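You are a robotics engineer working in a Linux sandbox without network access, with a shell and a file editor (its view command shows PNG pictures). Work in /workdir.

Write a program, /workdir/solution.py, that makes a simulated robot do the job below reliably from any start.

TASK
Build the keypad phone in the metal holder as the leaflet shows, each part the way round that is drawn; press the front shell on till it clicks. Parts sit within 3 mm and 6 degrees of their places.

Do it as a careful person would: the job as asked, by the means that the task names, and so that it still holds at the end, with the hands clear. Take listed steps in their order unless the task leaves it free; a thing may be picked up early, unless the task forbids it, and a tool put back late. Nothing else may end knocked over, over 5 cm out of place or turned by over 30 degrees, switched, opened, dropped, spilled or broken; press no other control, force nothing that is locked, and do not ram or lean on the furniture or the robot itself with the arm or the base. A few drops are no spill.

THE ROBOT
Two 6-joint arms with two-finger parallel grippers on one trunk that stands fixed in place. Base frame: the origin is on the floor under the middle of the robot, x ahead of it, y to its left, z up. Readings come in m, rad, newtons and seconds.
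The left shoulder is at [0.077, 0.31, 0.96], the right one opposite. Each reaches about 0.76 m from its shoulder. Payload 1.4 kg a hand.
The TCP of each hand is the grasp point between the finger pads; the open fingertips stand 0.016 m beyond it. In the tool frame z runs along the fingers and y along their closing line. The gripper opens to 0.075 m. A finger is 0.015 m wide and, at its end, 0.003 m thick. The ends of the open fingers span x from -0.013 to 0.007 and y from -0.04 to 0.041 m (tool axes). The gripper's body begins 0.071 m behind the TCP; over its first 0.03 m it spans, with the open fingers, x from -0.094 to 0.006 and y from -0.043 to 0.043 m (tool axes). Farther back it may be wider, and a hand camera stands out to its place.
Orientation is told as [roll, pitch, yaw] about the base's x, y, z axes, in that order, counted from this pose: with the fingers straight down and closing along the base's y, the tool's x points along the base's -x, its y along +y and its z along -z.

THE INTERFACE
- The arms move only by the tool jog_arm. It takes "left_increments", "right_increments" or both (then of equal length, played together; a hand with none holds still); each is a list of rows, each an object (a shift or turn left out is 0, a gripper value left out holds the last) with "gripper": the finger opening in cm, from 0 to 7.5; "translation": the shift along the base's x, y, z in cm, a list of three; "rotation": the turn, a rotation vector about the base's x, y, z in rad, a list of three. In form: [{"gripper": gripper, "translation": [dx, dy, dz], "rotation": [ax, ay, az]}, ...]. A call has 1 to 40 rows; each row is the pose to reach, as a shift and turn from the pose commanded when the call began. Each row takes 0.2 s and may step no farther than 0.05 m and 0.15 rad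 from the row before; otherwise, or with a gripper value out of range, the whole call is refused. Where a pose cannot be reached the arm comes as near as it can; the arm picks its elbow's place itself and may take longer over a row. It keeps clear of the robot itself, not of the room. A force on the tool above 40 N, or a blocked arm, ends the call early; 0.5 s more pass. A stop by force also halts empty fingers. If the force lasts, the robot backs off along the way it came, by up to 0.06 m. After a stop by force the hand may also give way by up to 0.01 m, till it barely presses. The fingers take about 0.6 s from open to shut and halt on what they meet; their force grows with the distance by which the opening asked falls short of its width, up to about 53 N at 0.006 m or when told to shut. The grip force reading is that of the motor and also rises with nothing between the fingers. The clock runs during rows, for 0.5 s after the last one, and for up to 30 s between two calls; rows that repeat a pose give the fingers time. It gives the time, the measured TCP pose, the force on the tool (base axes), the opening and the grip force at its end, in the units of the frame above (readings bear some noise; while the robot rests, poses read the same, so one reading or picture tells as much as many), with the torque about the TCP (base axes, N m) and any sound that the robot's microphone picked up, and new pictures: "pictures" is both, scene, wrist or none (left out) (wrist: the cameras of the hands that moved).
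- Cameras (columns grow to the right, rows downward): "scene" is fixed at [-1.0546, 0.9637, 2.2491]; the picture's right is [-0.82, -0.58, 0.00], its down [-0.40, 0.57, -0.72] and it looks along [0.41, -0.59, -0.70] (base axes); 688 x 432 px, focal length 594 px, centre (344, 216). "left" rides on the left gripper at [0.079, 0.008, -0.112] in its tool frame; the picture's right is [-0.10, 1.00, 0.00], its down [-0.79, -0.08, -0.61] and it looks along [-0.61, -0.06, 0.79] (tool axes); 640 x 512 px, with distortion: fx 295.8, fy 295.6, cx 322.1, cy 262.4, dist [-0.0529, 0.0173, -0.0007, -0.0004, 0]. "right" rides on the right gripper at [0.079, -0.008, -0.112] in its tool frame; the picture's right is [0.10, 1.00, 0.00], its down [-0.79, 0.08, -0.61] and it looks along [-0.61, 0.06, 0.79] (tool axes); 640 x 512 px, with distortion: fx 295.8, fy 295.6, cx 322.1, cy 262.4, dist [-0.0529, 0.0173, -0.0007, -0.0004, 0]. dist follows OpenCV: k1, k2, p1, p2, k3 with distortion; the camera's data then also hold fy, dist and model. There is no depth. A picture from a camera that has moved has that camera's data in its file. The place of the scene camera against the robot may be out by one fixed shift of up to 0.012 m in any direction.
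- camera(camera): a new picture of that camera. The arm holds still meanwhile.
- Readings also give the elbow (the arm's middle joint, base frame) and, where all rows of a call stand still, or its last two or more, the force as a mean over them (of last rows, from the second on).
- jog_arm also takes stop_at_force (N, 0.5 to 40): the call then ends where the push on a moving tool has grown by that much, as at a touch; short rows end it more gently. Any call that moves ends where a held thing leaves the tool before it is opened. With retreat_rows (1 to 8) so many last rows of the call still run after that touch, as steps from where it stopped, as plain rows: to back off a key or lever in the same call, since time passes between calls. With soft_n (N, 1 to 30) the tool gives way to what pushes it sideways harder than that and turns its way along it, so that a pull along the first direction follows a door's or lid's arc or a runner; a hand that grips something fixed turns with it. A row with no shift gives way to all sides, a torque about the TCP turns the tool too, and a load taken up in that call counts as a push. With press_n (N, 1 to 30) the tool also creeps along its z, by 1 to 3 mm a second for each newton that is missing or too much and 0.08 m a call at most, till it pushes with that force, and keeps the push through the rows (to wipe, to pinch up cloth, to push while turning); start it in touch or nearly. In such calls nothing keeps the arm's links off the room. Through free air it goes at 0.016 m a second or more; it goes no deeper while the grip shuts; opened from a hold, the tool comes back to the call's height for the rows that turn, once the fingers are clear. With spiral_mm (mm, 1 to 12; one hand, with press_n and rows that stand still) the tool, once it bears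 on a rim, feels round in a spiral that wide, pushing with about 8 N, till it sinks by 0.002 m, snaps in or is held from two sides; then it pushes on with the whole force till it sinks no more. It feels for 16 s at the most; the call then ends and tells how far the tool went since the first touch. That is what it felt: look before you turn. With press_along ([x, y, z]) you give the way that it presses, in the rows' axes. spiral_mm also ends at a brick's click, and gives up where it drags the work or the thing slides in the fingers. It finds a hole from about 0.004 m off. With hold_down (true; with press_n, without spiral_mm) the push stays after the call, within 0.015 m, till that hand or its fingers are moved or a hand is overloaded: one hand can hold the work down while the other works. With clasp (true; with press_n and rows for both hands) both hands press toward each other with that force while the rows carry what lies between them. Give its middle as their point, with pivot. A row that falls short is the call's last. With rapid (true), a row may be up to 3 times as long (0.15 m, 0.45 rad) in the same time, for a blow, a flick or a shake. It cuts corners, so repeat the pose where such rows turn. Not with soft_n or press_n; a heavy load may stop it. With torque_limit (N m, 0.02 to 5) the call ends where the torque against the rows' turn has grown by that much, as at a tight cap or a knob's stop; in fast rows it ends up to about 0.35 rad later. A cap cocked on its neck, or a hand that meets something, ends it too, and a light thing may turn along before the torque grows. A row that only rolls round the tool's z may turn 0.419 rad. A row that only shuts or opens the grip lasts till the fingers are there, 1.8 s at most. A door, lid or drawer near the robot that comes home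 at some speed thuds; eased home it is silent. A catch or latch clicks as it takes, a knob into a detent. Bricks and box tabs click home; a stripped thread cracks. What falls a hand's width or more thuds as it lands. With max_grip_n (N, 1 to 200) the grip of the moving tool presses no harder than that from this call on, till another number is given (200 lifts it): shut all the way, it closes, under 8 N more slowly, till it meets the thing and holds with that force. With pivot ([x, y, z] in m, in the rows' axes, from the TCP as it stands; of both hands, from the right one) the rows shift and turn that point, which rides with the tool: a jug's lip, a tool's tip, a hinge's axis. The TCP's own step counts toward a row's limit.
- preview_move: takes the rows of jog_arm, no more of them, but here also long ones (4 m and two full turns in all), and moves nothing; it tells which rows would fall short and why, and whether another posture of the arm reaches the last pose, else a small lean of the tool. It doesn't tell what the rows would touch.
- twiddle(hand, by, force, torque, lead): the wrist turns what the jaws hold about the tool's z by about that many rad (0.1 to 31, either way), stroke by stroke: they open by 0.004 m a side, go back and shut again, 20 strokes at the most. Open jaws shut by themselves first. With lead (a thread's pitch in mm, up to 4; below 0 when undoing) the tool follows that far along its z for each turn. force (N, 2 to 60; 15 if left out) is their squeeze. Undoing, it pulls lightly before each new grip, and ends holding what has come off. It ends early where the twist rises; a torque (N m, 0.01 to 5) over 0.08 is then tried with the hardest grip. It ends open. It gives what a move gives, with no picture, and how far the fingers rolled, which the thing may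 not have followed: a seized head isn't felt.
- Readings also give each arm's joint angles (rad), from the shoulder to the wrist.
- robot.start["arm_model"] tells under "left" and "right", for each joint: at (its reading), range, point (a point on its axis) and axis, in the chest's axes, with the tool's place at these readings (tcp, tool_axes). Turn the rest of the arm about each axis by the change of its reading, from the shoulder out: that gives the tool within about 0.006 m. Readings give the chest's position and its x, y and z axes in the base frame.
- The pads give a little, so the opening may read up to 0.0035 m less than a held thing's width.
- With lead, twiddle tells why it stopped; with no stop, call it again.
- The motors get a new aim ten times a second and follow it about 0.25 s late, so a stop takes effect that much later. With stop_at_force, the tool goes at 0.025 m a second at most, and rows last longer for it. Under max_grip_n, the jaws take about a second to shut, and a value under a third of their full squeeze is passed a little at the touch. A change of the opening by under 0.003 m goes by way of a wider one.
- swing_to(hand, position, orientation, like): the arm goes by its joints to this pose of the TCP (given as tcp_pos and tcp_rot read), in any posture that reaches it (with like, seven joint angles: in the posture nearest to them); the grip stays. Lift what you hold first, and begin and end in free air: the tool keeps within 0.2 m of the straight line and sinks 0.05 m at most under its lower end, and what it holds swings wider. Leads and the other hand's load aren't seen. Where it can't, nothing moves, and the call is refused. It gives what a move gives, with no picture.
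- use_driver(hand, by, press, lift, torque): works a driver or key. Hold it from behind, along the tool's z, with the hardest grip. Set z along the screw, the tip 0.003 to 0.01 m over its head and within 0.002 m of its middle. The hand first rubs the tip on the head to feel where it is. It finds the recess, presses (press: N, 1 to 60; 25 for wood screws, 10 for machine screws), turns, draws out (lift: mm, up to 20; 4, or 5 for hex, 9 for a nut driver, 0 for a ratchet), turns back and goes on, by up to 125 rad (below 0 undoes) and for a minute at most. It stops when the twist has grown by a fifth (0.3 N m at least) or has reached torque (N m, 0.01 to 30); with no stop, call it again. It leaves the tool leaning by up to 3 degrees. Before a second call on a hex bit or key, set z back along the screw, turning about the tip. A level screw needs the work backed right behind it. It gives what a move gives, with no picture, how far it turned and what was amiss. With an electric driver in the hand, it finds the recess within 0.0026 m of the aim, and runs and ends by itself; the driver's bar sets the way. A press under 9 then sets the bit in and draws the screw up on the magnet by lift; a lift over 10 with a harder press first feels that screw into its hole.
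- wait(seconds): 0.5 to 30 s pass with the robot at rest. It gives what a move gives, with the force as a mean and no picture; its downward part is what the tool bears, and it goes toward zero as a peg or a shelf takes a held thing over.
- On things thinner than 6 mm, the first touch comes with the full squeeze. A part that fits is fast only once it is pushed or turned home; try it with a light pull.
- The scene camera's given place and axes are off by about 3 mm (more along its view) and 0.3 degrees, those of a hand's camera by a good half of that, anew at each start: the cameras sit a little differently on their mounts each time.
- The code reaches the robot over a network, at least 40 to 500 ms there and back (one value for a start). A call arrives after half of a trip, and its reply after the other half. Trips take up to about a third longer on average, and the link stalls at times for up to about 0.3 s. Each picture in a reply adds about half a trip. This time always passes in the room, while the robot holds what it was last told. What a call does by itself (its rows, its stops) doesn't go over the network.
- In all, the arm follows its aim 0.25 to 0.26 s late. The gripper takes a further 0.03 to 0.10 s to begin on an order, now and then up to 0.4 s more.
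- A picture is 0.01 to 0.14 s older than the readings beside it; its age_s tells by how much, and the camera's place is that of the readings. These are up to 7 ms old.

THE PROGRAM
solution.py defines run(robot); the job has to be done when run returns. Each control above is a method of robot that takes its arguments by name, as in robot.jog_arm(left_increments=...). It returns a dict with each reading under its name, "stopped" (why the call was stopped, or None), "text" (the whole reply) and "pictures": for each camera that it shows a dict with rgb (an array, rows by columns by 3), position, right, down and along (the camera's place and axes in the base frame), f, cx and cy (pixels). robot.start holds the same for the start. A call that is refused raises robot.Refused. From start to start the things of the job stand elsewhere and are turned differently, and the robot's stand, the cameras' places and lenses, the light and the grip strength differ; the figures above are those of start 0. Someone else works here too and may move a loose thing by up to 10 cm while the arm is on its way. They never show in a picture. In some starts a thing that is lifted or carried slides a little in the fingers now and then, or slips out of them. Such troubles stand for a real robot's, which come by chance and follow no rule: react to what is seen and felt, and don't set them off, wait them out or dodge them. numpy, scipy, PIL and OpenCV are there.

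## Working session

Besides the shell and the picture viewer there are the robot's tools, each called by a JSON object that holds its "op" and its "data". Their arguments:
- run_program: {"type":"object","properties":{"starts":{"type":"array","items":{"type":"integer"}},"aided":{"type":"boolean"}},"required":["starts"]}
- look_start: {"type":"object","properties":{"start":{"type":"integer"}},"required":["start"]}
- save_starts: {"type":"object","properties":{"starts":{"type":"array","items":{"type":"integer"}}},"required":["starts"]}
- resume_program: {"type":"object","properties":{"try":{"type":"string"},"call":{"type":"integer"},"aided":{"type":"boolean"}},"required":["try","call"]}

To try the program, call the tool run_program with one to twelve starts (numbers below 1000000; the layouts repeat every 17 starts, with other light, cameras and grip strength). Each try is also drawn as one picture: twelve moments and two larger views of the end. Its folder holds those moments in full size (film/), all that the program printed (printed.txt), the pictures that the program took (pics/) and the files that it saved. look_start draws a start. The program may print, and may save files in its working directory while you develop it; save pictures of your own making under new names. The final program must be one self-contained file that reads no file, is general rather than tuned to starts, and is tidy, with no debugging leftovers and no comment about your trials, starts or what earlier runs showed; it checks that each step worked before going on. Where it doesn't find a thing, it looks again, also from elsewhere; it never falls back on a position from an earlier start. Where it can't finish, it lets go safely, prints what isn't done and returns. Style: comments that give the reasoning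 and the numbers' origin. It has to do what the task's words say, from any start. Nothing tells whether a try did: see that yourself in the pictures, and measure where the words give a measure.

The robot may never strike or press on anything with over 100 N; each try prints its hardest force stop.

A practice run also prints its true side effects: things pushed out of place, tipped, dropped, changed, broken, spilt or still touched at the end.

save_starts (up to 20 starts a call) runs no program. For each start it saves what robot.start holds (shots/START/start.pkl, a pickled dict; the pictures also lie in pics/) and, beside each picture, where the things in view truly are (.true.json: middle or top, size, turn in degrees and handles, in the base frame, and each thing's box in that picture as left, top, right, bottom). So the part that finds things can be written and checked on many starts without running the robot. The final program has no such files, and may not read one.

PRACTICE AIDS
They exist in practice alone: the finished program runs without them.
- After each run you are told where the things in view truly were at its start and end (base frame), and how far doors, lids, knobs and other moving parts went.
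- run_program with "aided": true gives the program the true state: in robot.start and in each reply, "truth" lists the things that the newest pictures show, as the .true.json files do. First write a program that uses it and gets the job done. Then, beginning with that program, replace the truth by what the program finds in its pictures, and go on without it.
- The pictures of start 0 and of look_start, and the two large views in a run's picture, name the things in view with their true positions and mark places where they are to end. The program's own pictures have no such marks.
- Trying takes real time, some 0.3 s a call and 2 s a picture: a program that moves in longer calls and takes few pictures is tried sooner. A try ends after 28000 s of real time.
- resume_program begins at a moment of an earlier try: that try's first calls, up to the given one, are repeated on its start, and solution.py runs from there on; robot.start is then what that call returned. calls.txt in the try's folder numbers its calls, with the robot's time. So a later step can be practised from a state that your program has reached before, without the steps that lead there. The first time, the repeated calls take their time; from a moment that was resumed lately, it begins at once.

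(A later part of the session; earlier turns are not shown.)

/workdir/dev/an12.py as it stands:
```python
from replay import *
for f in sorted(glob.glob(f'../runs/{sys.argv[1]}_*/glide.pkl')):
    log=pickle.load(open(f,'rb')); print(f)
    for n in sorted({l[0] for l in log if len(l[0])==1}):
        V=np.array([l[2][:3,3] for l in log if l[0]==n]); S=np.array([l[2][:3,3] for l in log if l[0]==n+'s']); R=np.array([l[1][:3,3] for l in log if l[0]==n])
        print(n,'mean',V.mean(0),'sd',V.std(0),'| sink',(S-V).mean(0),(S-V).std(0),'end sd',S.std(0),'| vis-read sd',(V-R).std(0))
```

{"op": "run_program", "data": {"starts": [15,22]}}

```text
start 15: the program ran to its end; ended at 268 s after 78 calls; force stops 0; side effects: none; picture: runs/012_start15/film.png
truly, at the start (base frame, m): rear shell middle [0.323, 0.138, 0.758], turned 109.0 degrees; small battery middle [0.313, 0.219, 0.755], turned 96.0 degrees; loudspeaker middle [0.393, 0.227, 0.755], turned 6.0 degrees; rear camera middle [0.447, 0.233, 0.755], turned -84.0 degrees; vibration motor middle [0.502, 0.238, 0.755], turned -84.0 degrees; torch module middle [0.471, 0.15, 0.755], turned 6.0 degrees; main board middle [0.334, -0.084, 0.754], turned -90.0 degrees; display module middle [0.313, -0.179, 0.754], turned 90.0 degrees; earpiece middle [0.388, -0.179, 0.754], turned -90.0 degrees; keypad middle [0.468, -0.18, 0.756], turned -90.0 degrees; front shell middle [0.476, -0.074, 0.75], turned 70.0 degrees; parts rest middle [0.413, -0.135, 0.746], turned -90.0 degrees; parts rest middle [0.407, 0.183, 0.746], turned -84.0 degrees; mended phone middle [0.355, -0.31, 0.748], turned -86.0 degrees; boxed charger middle [0.495, -0.31, 0.749], turned -95.0 degrees; brown mailer left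 inner wall middle [0.355, -0.431, 0.741], turned to -0.0 degrees (shut 90.0, open 0.0)
truly, at the end (base frame, m): rear shell middle [0.323, 0.138, 0.758], turned 109.0 degrees; small battery middle [0.313, 0.219, 0.755], turned 96.0 degrees; loudspeaker middle [0.393, 0.227, 0.755], turned 6.0 degrees; rear camera middle [0.447, 0.233, 0.755], turned -84.0 degrees; vibration motor middle [0.502, 0.238, 0.755], turned -84.0 degrees; torch module middle [0.471, 0.15, 0.755], turned 6.0 degrees; main board middle [0.334, -0.084, 0.754], turned -90.0 degrees; display module middle [0.313, -0.179, 0.754], turned 90.0 degrees; earpiece middle [0.388, -0.179, 0.754], turned -90.0 degrees; keypad middle [0.468, -0.18, 0.756], turned -90.0 degrees; front shell middle [0.476, -0.074, 0.75], turned 70.0 degrees; parts rest middle [0.413, -0.135, 0.746], turned -90.0 degrees; boxed charger middle [0.495, -0.31, 0.749], turned -95.0 degrees; mended phone middle [0.355, -0.31, 0.748], turned -86.0 degrees; parts rest middle [0.407, 0.183, 0.746], turned -84.0 degrees; leaflet middle [0.732, -0.058, 0.873], turned -74.0 degrees
truly, parts that move: brown mailer left inner wall turns from 90 (shut) to 0 (open) degrees: -0 at the start, -0 to -0 on the way, -0 at the end
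real seconds 249

start 22: the program ran to its end; ended at 241 s after 78 calls; force stops 0; side effects: none; picture: runs/012_start22/film.png
truly, at the start (base frame, m): rear shell middle [0.395, 0.026, 0.759], turned -18.0 degrees; small battery middle [0.344, 0.168, 0.755], turned 93.0 degrees; loudspeaker middle [0.424, 0.172, 0.755], turned 3.0 degrees; rear camera middle [0.479, 0.176, 0.755], turned -87.0 degrees; vibration motor middle [0.534, 0.179, 0.755], turned -87.0 degrees; torch module middle [0.499, 0.091, 0.755], turned 3.0 degrees; main board middle [0.389, -0.163, 0.754], turned -88.0 degrees; display module middle [0.372, -0.259, 0.754], turned 92.0 degrees; earpiece middle [0.446, -0.257, 0.754], turned -88.0 degrees; keypad middle [0.526, -0.254, 0.756], turned -88.0 degrees; front shell middle [0.519, -0.149, 0.75], turned 97.0 degrees; brown mailer left front ear middle [0.326, -0.555, 0.741], turned to -0.0 degrees (shut 90.0, open 0.0); brown mailer left outer wall middle [0.405, -0.545, 0.741], turned to -0.0 degrees (shut 90.0, open 0.0); brown mailer left wall top middle [0.405, -0.512, 0.741], turned to -0.0 degrees (shut 90.0, open 0.0); brown mailer left inner wall middle [0.405, -0.481, 0.741], turned to -0.0 degrees (shut 90.0, open 0.0); brown mailer front wall middle [0.325, -0.665, 0.741], turned to 0.0 degrees (shut 90.0, open 0.0)
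truly, at the end (base frame, m): rear shell middle [0.395, 0.026, 0.759], turned -18.0 degrees; small battery middle [0.344, 0.168, 0.755], turned 93.0 degrees; loudspeaker middle [0.424, 0.172, 0.755], turned 3.0 degrees; rear camera middle [0.479, 0.176, 0.755], turned -87.0 degrees; vibration motor middle [0.534, 0.179, 0.755], turned -87.0 degrees; torch module middle [0.499, 0.091, 0.755], turned 3.0 degrees; main board middle [0.389, -0.163, 0.754], turned -88.0 degrees; display module middle [0.372, -0.259, 0.754], turned 92.0 degrees; earpiece middle [0.446, -0.257, 0.754], turned -88.0 degrees; keypad middle [0.526, -0.254, 0.756], turned -88.0 degrees; front shell middle [0.519, -0.149, 0.75], turned 97.0 degrees; parts rest middle [0.47, -0.211, 0.746], turned -88.0 degrees; parts rest middle [0.437, 0.128, 0.746], turned -87.0 degrees; mended phone middle [0.405, -0.36, 0.748], turned -86.0 degrees; boxed charger middle [0.545, -0.36, 0.749], turned -95.0 degrees; leaflet middle [0.78, -0.082, 0.873], turned -93.0 degrees
truly, parts that move: brown mailer left front ear turns from 90 (shut) to 0 (open) degrees: -0 at the start, -0 to -0 on the way, -0 at the end; brown mailer left outer wall turns from 90 (shut) to 0 (open) degrees: -0 at the start, -0 to -0 on the way, -0 at the end; brown mailer left wall top turns from 90 (shut) to 0 (open) degrees: -0 at the start, -0 to -0 on the way, -0 at the end; brown mailer left inner wall turns from 90 (shut) to 0 (open) degrees: -0 at the start, -0 to -0 on the way, -0 at the end; brown mailer front wall turns from 90 (shut) to 0 (open) degrees: 0 at the start, 0 to 0 on the way, 0 at the end
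real seconds 240
```

```bash
cd /workdir/dev; python an12.py 012
```

```text
../runs/012_start15/glide.pkl
A mean [442.19 -98.84 810.9 ] sd [0.67 0.42 0.97] | sink [-0.06  0.32 -3.78] [0.48 0.45 1.11] end sd [0.47 0.3  0.57] | vis-read sd [0.45 0.26 0.21]
B mean [442.4  -98.72 811.35] sd [0.56 0.24 0.76] | sink [ 0.03  0.4  -4.29] [0.61 0.38 1.29] end sd [0.48 0.3  0.78] | vis-read sd [0.39 0.2  0.17]
C mean [441.85 -98.19 811.18] sd [0.58 0.36 0.48] | sink [ 0.2   0.23 -3.63] [0.59 0.24 0.9 ] end sd [0.66 0.33 0.61] | vis-read sd [0.4  0.13 0.14]
D mean [441.9  -97.95 811.36] sd [0.71 0.32 0.57] | sink [ 0.25  0.21 -3.96] [0.81 0.38 0.74] end sd [0.65 0.46 0.6 ] | vis-read sd [0.24 0.13 0.16]
../runs/012_start22/glide.pkl
A mean [445.36 -99.21 811.12] sd [0.78 0.61 0.63] | sink [-0.32  0.34 -4.11] [0.69 0.41 0.91] end sd [0.74 0.63 0.64] | vis-read sd [0.81 0.5  0.27]
B mean [445.77 -99.01 811.2 ] sd [0.9  0.68 0.74] | sink [-0.29  0.38 -4.12] [0.42 0.47 1.  ] end sd [1.18 0.71 0.53] | vis-read sd [0.7  0.35 0.19]
C mean [445.2  -98.72 810.54] sd [0.66 0.69 0.6 ] | sink [-0.01  0.34 -3.64] [0.47 0.66 1.  ] end sd [0.71 0.53 0.86] | vis-read sd [0.76 0.4  0.29]
D mean [445.57 -98.01 811.39] sd [0.72 0.74 0.74] | sink [-0.32 -0.04 -4.29] [0.6  0.32 0.89] end sd [0.86 0.53 0.6 ] | vis-read sd [0.65 0.35 0.24]
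```

```bash
cd /workdir; wc -l src/*.py dev/*.py; cat dev/mk.sh; cat src/a_geometry.py src/b_shapes.py
```

```text
   115 src/a_geometry.py
   223 src/b_shapes.py
   223 src/c_vision.py
   302 src/d_arm.py
   189 src/e_world.py
   134 src/f_plan.py
   292 src/g_job.py
    30 dev/addon.py
    21 dev/an11.py
    17 dev/an11b.py
    13 dev/an11c.py
     6 dev/an12.py
    16 dev/an7.py
    67 dev/ba.py
    23 dev/base0.py
  1478 dev/dbg.py
     2 dev/ed.py
   176 dev/eng0.py
    50 dev/fitfinger.py
    37 dev/fitrear.py
    27 dev/kin.py
    25 dev/layouts.py
    33 dev/look.py
  1461 dev/main.py
    17 dev/mont.py
    58 dev/replay.py
    14 dev/t_cmd.py
    27 dev/t_plan.py
    26 dev/t_servo.py
    20 dev/t_stands.py
    22 dev/t_survey.py
    37 dev/util.py
    23 dev/x_glide.py
    21 dev/x_hyst.py
  5225 total
#!/bin/bash
# main.py: the clean program; solution.py: the same with debug lines and the recorder
cd /workdir; cat src/*.py > dev/dbg.py; grep -v '#D$' dev/dbg.py > dev/main.py
if [ "$1" = final ]; then cp dev/main.py solution.py; else cat dev/dbg.py dev/addon.py > solution.py; fi
python -c "import ast;ast.parse(open('solution.py').read());ast.parse(open('dev/main.py').read())"
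"""Assemble the keypad phone in its holder.

The arms are read to a few millimetres and degrees, but the pockets leave 0.3 mm
of play and about 1 mm of chamfer. So every part is steered by sight: edge models
of all things are fitted to the hand cameras' pictures, one Kalman filter holds
the things' poses together with the arms' errors, and each approach is repeated
until the picture shows that it is right. Lengths are in mm, angles in rad.
"""
import functools
import itertools
import math

import cv2
import numpy as np
from scipy.spatial import ConvexHull
from scipy.spatial.transform import Rotation

inv = np.linalg.inv
norm = np.linalg.norm
DEGREE = math.pi / 180


class Failure(Exception):
    """A step could not be done."""


# --------------------------------------------------------------------------
# Poses are 4 x 4 matrices. A small change of one is a twist (shift, turn) in
# its own axes.
# --------------------------------------------------------------------------

def motion(change):
    pose = np.eye(4)
    pose[:3, :3] = cv2.Rodrigues(np.array(change[3:], float))[0]
    pose[:3, 3] = change[:3]
    return pose


def twist(pose):
    return np.r_[pose[:3, 3], Rotation.from_matrix(pose[:3, :3]).as_rotvec()]


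def flat(x=0.0, y=0.0, z=0.0, yaw=0.0):
    return motion([x, y, z, 0, 0, yaw])


def yaw_of(pose):
    return math.atan2(pose[1, 0], pose[0, 0])


def tilt_of(pose):
    return math.acos(min(1.0, pose[2, 2]))


def levelled(pose):
    return flat(*pose[:3, 3], yaw_of(pose))


def raised(pose, height):
    return flat(z=height) @ pose


def mapped(pose, points):
    return points @ pose[:3, :3].T + pose[:3, 3]


def adjoint(pose):
    """Takes twists from the axes of the pose into the axes it is given in."""
    turn = pose[:3, :3]
    return np.block([[turn, np.cross(pose[:3, 3], turn.T).T], [np.zeros((3, 3)), turn]])


def spread(across, up, tilt, yaw):
    """Covariance of a pose from standard deviations in mm and degrees."""
    return np.diag(np.r_[across, across, up, np.array([tilt, tilt, yaw]) * DEGREE] ** 2)


def rectangle(x, y, width, length, radius=0.0):
    """Outline with rounded corners, anticlockwise from the lower right."""
    points = []
    for k, (sx, sy) in enumerate(((1, -1), (1, 1), (-1, 1), (-1, -1))):
        for angle in (np.linspace(0, 90, 5 if radius else 1) + 90 * (k - 1)) * DEGREE:
            points.append((x + sx * (width / 2 - radius) + radius * math.cos(angle),
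                           y + sy * (length / 2 - radius) + radius * math.sin(angle)))
    return np.array(points)


def circle(x, y, radius, sides):
    """Polygon whose sides touch the circle."""
    angles = np.arange(sides) * 2 * math.pi / sides
    return [x, y] + radius / math.cos(math.pi / sides) * np.c_[np.cos(angles), np.sin(angles)]


def convex(points):
    """A convex solid, as rows (normal, offset) that are negative inside."""
    return np.unique(ConvexHull(points).equations.round(6), axis=0)


def prism(outline, bottom, top):
    return convex([(*point, z) for point in outline for z in (bottom, top)])


def hidden(solids, eye, points, margin):
    """Which points lie behind one of the solids, grown by the margin."""
    result = np.zeros(len(points), bool)
    for solid in solids:
        closing = (points - eye) @ solid[:, :3].T
        closing[closing == 0] = 1e-9
        crossing = (margin - solid[:, 3] - solid[:, :3] @ eye) / closing
        enters = np.where(closing < 0, crossing, 0).max(1)
        leaves = np.where(closing > 0, crossing, 1).min(1)
        result |= enters < np.minimum(leaves, 1)
    return result


# --------------------------------------------------------------------------
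# The things. Sizes were measured in close pictures from many sides. Each has
# its origin in the middle of its underside, with y toward the phone's top.
# --------------------------------------------------------------------------

TABLE = 740.0            # heights in the base frame: the bench,
MAT = TABLE + 4          # the grey mats on it,
PLATE = TABLE + 10       # the holder's plate
STAND = MAT + 8          # and the narrow stands that the parts lie on

# An edge is known by the mix of log(R, G, B) that is greater on its inner side.
# Logarithms make this independent of brightness and colour cast.
CUES = {
    'red': (1, -1, 0), 'green': (-1, 1, 0), 'blue': (-1, 0, 1), 'yellow': (.5, .5, -1),
    'light': (.33, .33, .33), 'dark': (-.33, -.33, -.33), 'metal': (-1, -.5, 1.5),
    'mat': (-1, -.6, .8), 'lit red': (2, 0, 0), 'shaded red': (-2, 0, 0),
}
# Where a side wall faces the camera its foot is the edge that shows; where it
# faces away, its top. Printed marks show from everywhere.
MARK, TOP, FOOT = range(3)


class Shape:
    """Points along a thing's edges, and the solids that it fills."""

    def __init__(self, width, length, height, turns=1, pitch=2.0):
        self.size = np.array([width, length, height])
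        self.turns = turns       # how many ways round it looks the same
        self.pitch = pitch
        self.rows, self.groups, self.solids, self.screens = [], [], [], []

    def line(self, start, end, outward, cue, kind, group):
        start, way = np.array(start, float), np.subtract(end, start)
        length = norm(way)
        if group not in self.groups:
            self.groups.append(group)
        count = max(1, round((length - 1) / self.pitch))
        inset = min(0.7, length / 2)         # corners are blurred
        for along in inset + (length - 2 * inset) * (np.arange(count) + 0.5) / count:
            self.rows.append(np.r_[start + way * along / length, way / length, outward,
                                   CUES[cue], kind, self.groups.index(group)])

    def ring(self, outline, z, cue, kind, group, hole=False, skip=None):
        for k, (a, b) in enumerate(zip(outline, np.roll(outline, -1, 0))):
            if k != skip:
                outward = np.array([b[1] - a[1], a[0] - b[0], 0]) / norm(b - a)
                self.line((*a, z), (*b, z), -outward if hole else outward, cue, kind, group)

    def block(self, outline, bottom, top, cue, foot=True):
        self.ring(outline, top, cue, TOP, 'outline')
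        if foot:
            self.ring(outline, bottom, cue, FOOT, 'outline')
        self.solids.append(prism(outline, bottom, top))

    def finish(self):
        rows = np.array(self.rows)
        self.points, self.tangents, self.outward, self.cues = np.split(rows[:, :12], 4, axis=1)
        self.kind, self.group = rows[:, 12:].T.astype(int)
        self.corners = np.c_[rectangle(0, 0, *self.size[:2]), np.zeros(4)]
        return self

    def facing(self, eye):
        """Which edge points the thing itself lets an eye see."""
        rays = eye - self.points
        front = (rays * self.outward).sum(1) > 0
        shown = (self.kind == MARK) | (front == (self.kind == FOOT))
        steep = rays[:, 2] > 0.2 * norm(rays, axis=1)
        return shown & steep & ~hidden(self.screens, eye, self.points, -0.25)


QUADRANTS = list(itertools.product((-1, 1), repeat=2))


def holder_shape():
    shape = Shape(86, 158, 4)        # its origin lies in the top of the plate
    shape.block(rectangle(0, 0, 85.9, 158.1, 5), -10, 0, 'metal', foot=False)
    shape.ring(rectangle(0, -73.15, 52, 6), 0, 'yellow', MARK, 'strip')
    for sx, sy in QUADRANTS:
        shape.ring(circle(sx * 37.05, sy * 73.1, 3.5, 12), 0.3, 'dark', MARK, 'screws')
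        shape.solids.append(prism(rectangle(sx * 28, sy * 56, 3, 14), 0, 4))
        shape.solids.append(prism(rectangle(sx * 18, sy * 63, 19, 3), 0, 4))
    return shape.finish()


def mat_shape(length, stands):
    """A mat with its stands (x, y, width, length); its y points away from the robot."""
    shape = Shape(170, length, 4, turns=2, pitch=6.0)
    shape.block(rectangle(0, 0, 170, length, 6), 0, 3.75, 'mat', foot=False)
    shape.solids += [prism(rectangle(*stand), 3.75, STAND - TABLE) for stand in stands]
    return shape.finish()


def rear_shape():
    shape = Shape(52, 122, 3.5)      # height of the rim; the corner posts stand higher
    for s in (-1, 1):
        for z, kind, side, end in ((3.5, TOP, 46, 13), (0, FOOT, 56, 21)):
            shape.line((s * 26.15, -side, z), (s * 26.15, side, z), (s, 0, 0), 'red', kind, 'outline')
            shape.line((-end, s * 61.1, z), (end, s * 61.1, z), (0, s, 0), 'red', kind, 'outline')
        shape.line((s * 22.6, -46, 3.5), (s * 22.6, 46, 3.5), (-s, 0, 0), 'lit red', MARK, 'rim')
        shape.line((-13, s * 57.75, 3.5), (13, s * 57.75, 3.5), (0, -s, 0), 'lit red', MARK, 'rim')
    for pocket in ((0, 14.1, 24.6, 13.6), (-9.5, 32.1, 12.6, 12.6), (9.5, 32.1, 12.6, 12.6),
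                   (0, 48.15, 16.6, 8.6)):
        shape.ring(rectangle(*pocket), 1.2, 'shaded red', FOOT, 'pockets', hole=True)
    shape.screens = [prism(rectangle(sx * 20, sy * 54, 10, 13), 3.5, 12) for sx, sy in QUADRANTS]
    shape.solids = shape.screens + [prism(rectangle(0, 0, 52, 122), 0, 3.7)]
    return shape.finish()


def front_shape():
    shape = Shape(52, 122, 12.8)
    shape.block(rectangle(0, 0, 51.9, 121.9, 4), 0, 12.8, 'red')
    shape.ring(rectangle(0, 22.15, 31.9, 34.8), 12.8, 'red', TOP, 'screen window', hole=True)
    shape.ring(rectangle(0, -29.1, 34.3, 44.2), 12.8, 'red', TOP, 'key window', hole=True)
    shape.ring(rectangle(0, 49.45, 12.1, 1.9), 12.8, 'red', MARK, 'slot', hole=True)
    return shape.finish()


def board_shape():
    shape = Shape(40.7, 110.6, 1.25)
    for z, kind in ((1.25, TOP), (0, FOOT)):     # the stretches that are free of guides
        for s in (-1, 1):
            for a, b in ((-42, -17), (8, 31)):
                shape.line((s * 20.35, a, z), (s * 20.35, b, z), (s, 0, 0), 'green', kind, 'outline')
            shape.line((s * 11, 55.3, z), (s * 19, 55.3, z), (0, 1, 0), 'green', kind, 'outline')
        shape.line((-7, -55.3, z), (7, -55.3, z), (0, -1, 0), 'green', kind, 'outline')
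    shape.ring(rectangle(0, 21.1, 26.2, 30.25), 1.25, 'green', MARK, 'shield', hole=True)
    for column, row in itertools.product((-1, 0, 1), range(6)):
        shape.ring(circle(10.9 * column, -9.36 - 7.51 * row, 2.2, 6), 1.25, 'red', MARK, 'dots')
    shape.solids = [prism(rectangle(0, 0, 40.7, 110.6), 0, 1.25),
                    prism(rectangle(0, 49.5, 16, 9), 1.25, 2.8)]
    return shape.finish()


def battery_shape():
    shape = Shape(36, 52, 6.7)
    shape.ring(rectangle(0, -2.7, 36.15, 47), 6.7, 'blue', TOP, 'outline', skip=1)
    shape.ring(rectangle(0, 0, 36.15, 52.4), 0, 'blue', FOOT, 'outline')
    shape.line((-18, 20.8, 6.7), (18, 20.8, 6.7), (0, 1, 0), 'blue', MARK, 'strip')
    shape.ring(rectangle(0, 23.5, 36.15, 5.4), 6.7, 'light', MARK, 'strip', skip=3)
    for x in (4.03, 9.06, 14.09):
        shape.ring(rectangle(x, 23.6, 3.2, 3.5), 6.7, 'yellow', MARK, 'strip')
    shape.solids = [prism(rectangle(0, 0, 36, 52), 0, 6.7)]
    return shape.finish()


def display_shape():
    shape = Shape(34.7, 43, 4.5)
    shape.block(rectangle(0, 0, 34.7, 43), 0, 4.5, 'light', foot=False)
    shape.ring(rectangle(0, 2.45, 32, 35.5), 4.5, 'dark', MARK, 'screen')
    shape.ring(rectangle(0, -19.13, 22.1, 4.75), 4.5, 'yellow', MARK, 'flex')
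    return shape.finish()


def keypad_shape():
    shape = Shape(36, 46, 4.2)       # height of the base; the keys stand on it
    shape.block(rectangle(0, 0, 36.05, 46.15, 2), 0, 4.2, 'light', foot=False)
    for column, row in itertools.product((-1, 0, 1), range(4)):
        shape.ring(rectangle(10.93 * column, 7.52 * row - 18, 9.95, 6.4), 7.2, 'light', TOP, 'keys')
    shape.ring(rectangle(-10.93, 14.65, 9.95, 11.3), 7.2, 'green', TOP, 'green key')
    shape.ring(rectangle(10.93, 14.65, 9.95, 11.3), 7.2, 'red', TOP, 'red key')
    shape.screens = [prism(rectangle(0, -0.45, 31.8, 41.5), 4.2, 7.2)]
    shape.solids += shape.screens
    return shape.finish()


def small_shape(size, radius, turns, cue, marks, mark_cue, hole=False, foot=True):
    shape = Shape(*size, turns=turns, pitch=1.3)
    shape.block(rectangle(0, 0, *size[:2], radius), 0, size[2], cue, foot)
    for outline in marks:
        shape.ring(outline, size[2], mark_cue, MARK, 'mark', hole)
    return shape.finish()


def speaker_shape():
    return small_shape((23.5, 12.5, 6.6), 2.5, 2, 'dark', [rectangle(0, 0, 18.7, 8.35, 4)], 'light')


def torch_shape():
    lamps = [rectangle(x, 0, 4.9, 4.9) for x in (-4, 4)]
    return small_shape((15.75, 7.95, 6.5), 0, 2, 'light', lamps, 'yellow')


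def lens_shape():
    return small_shape((11.6, 11.6, 6.7), 0, 4, 'yellow', [rectangle(0, 0, 7.05, 7.05)], 'yellow', True)


def motor_shape():
    return small_shape((11.4, 11.4, 6.6), 5.6, 4, 'light', [circle(0, 0, 3.5, 12)], 'blue', foot=False)


def earpiece_shape():
    return small_shape((13.5, 6.6, 4.55), 0, 2, 'yellow', [rectangle(0, 0, 9, 3.05)], 'yellow', True)


# A finger is a blade. Its edge on the camera's side runs along the tool's z to
# this corner; its flat end is 13 mm wide and 2.7 mm thick, and from there it
# widens by 0.7 and thickens by 0.16 mm for each mm (fitted to its silhouette).
FINGERTIP = np.array([7.0, 0.0, 16.0])
FINGER_POINTS = np.array([(x, y, 16 - back) for back in (0, 2, 4, 7, 11, 16, 24, 34)
                          for x in np.linspace(7, -6 - 0.7 * back, 8)
                          for y in (0, 2.7 + 0.16 * back)])


def fingers_shape(opening):
    shape = Shape(13, opening, 0, pitch=1.5)
    tip, back = (7, 0, 16), (7, 2.68, 16)
    bend, root, heel = (7.6, 7.12, -11.66), (8.13, 12.05, -25), (-6, 0, 16)
    for s in (-1, 1):
        for a, b, outward in ((tip, back, (0, 0, 1)), (back, bend, (0, s, 0)),
                              (bend, root, (0, s, 0)), (tip, heel, (0, -s, 0))):
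            ends = [(x, s * (opening / 2 + y), z) for x, y, z in (a, b)]
            shape.line(*ends, outward, 'dark', MARK, 'outline')
    return shape.finish()


def gripper_solids(opening):
    """What the fingers and their body hide from the hand's camera."""
    blade = [(7, 0, 16), (-6, 0, 16), (7, 3, 16), (-6, 3, 16)]
    blade += [(x, y, -71) for x in (9, -72) for y in (0, 27)]
    solids = [convex([(x, s * (opening / 2 + y), z) for x, y, z in blade]) for s in (-1, 1)]
    return solids + [convex(list(itertools.product((8, -100), (-62, 62), (-62, -110))))]
```

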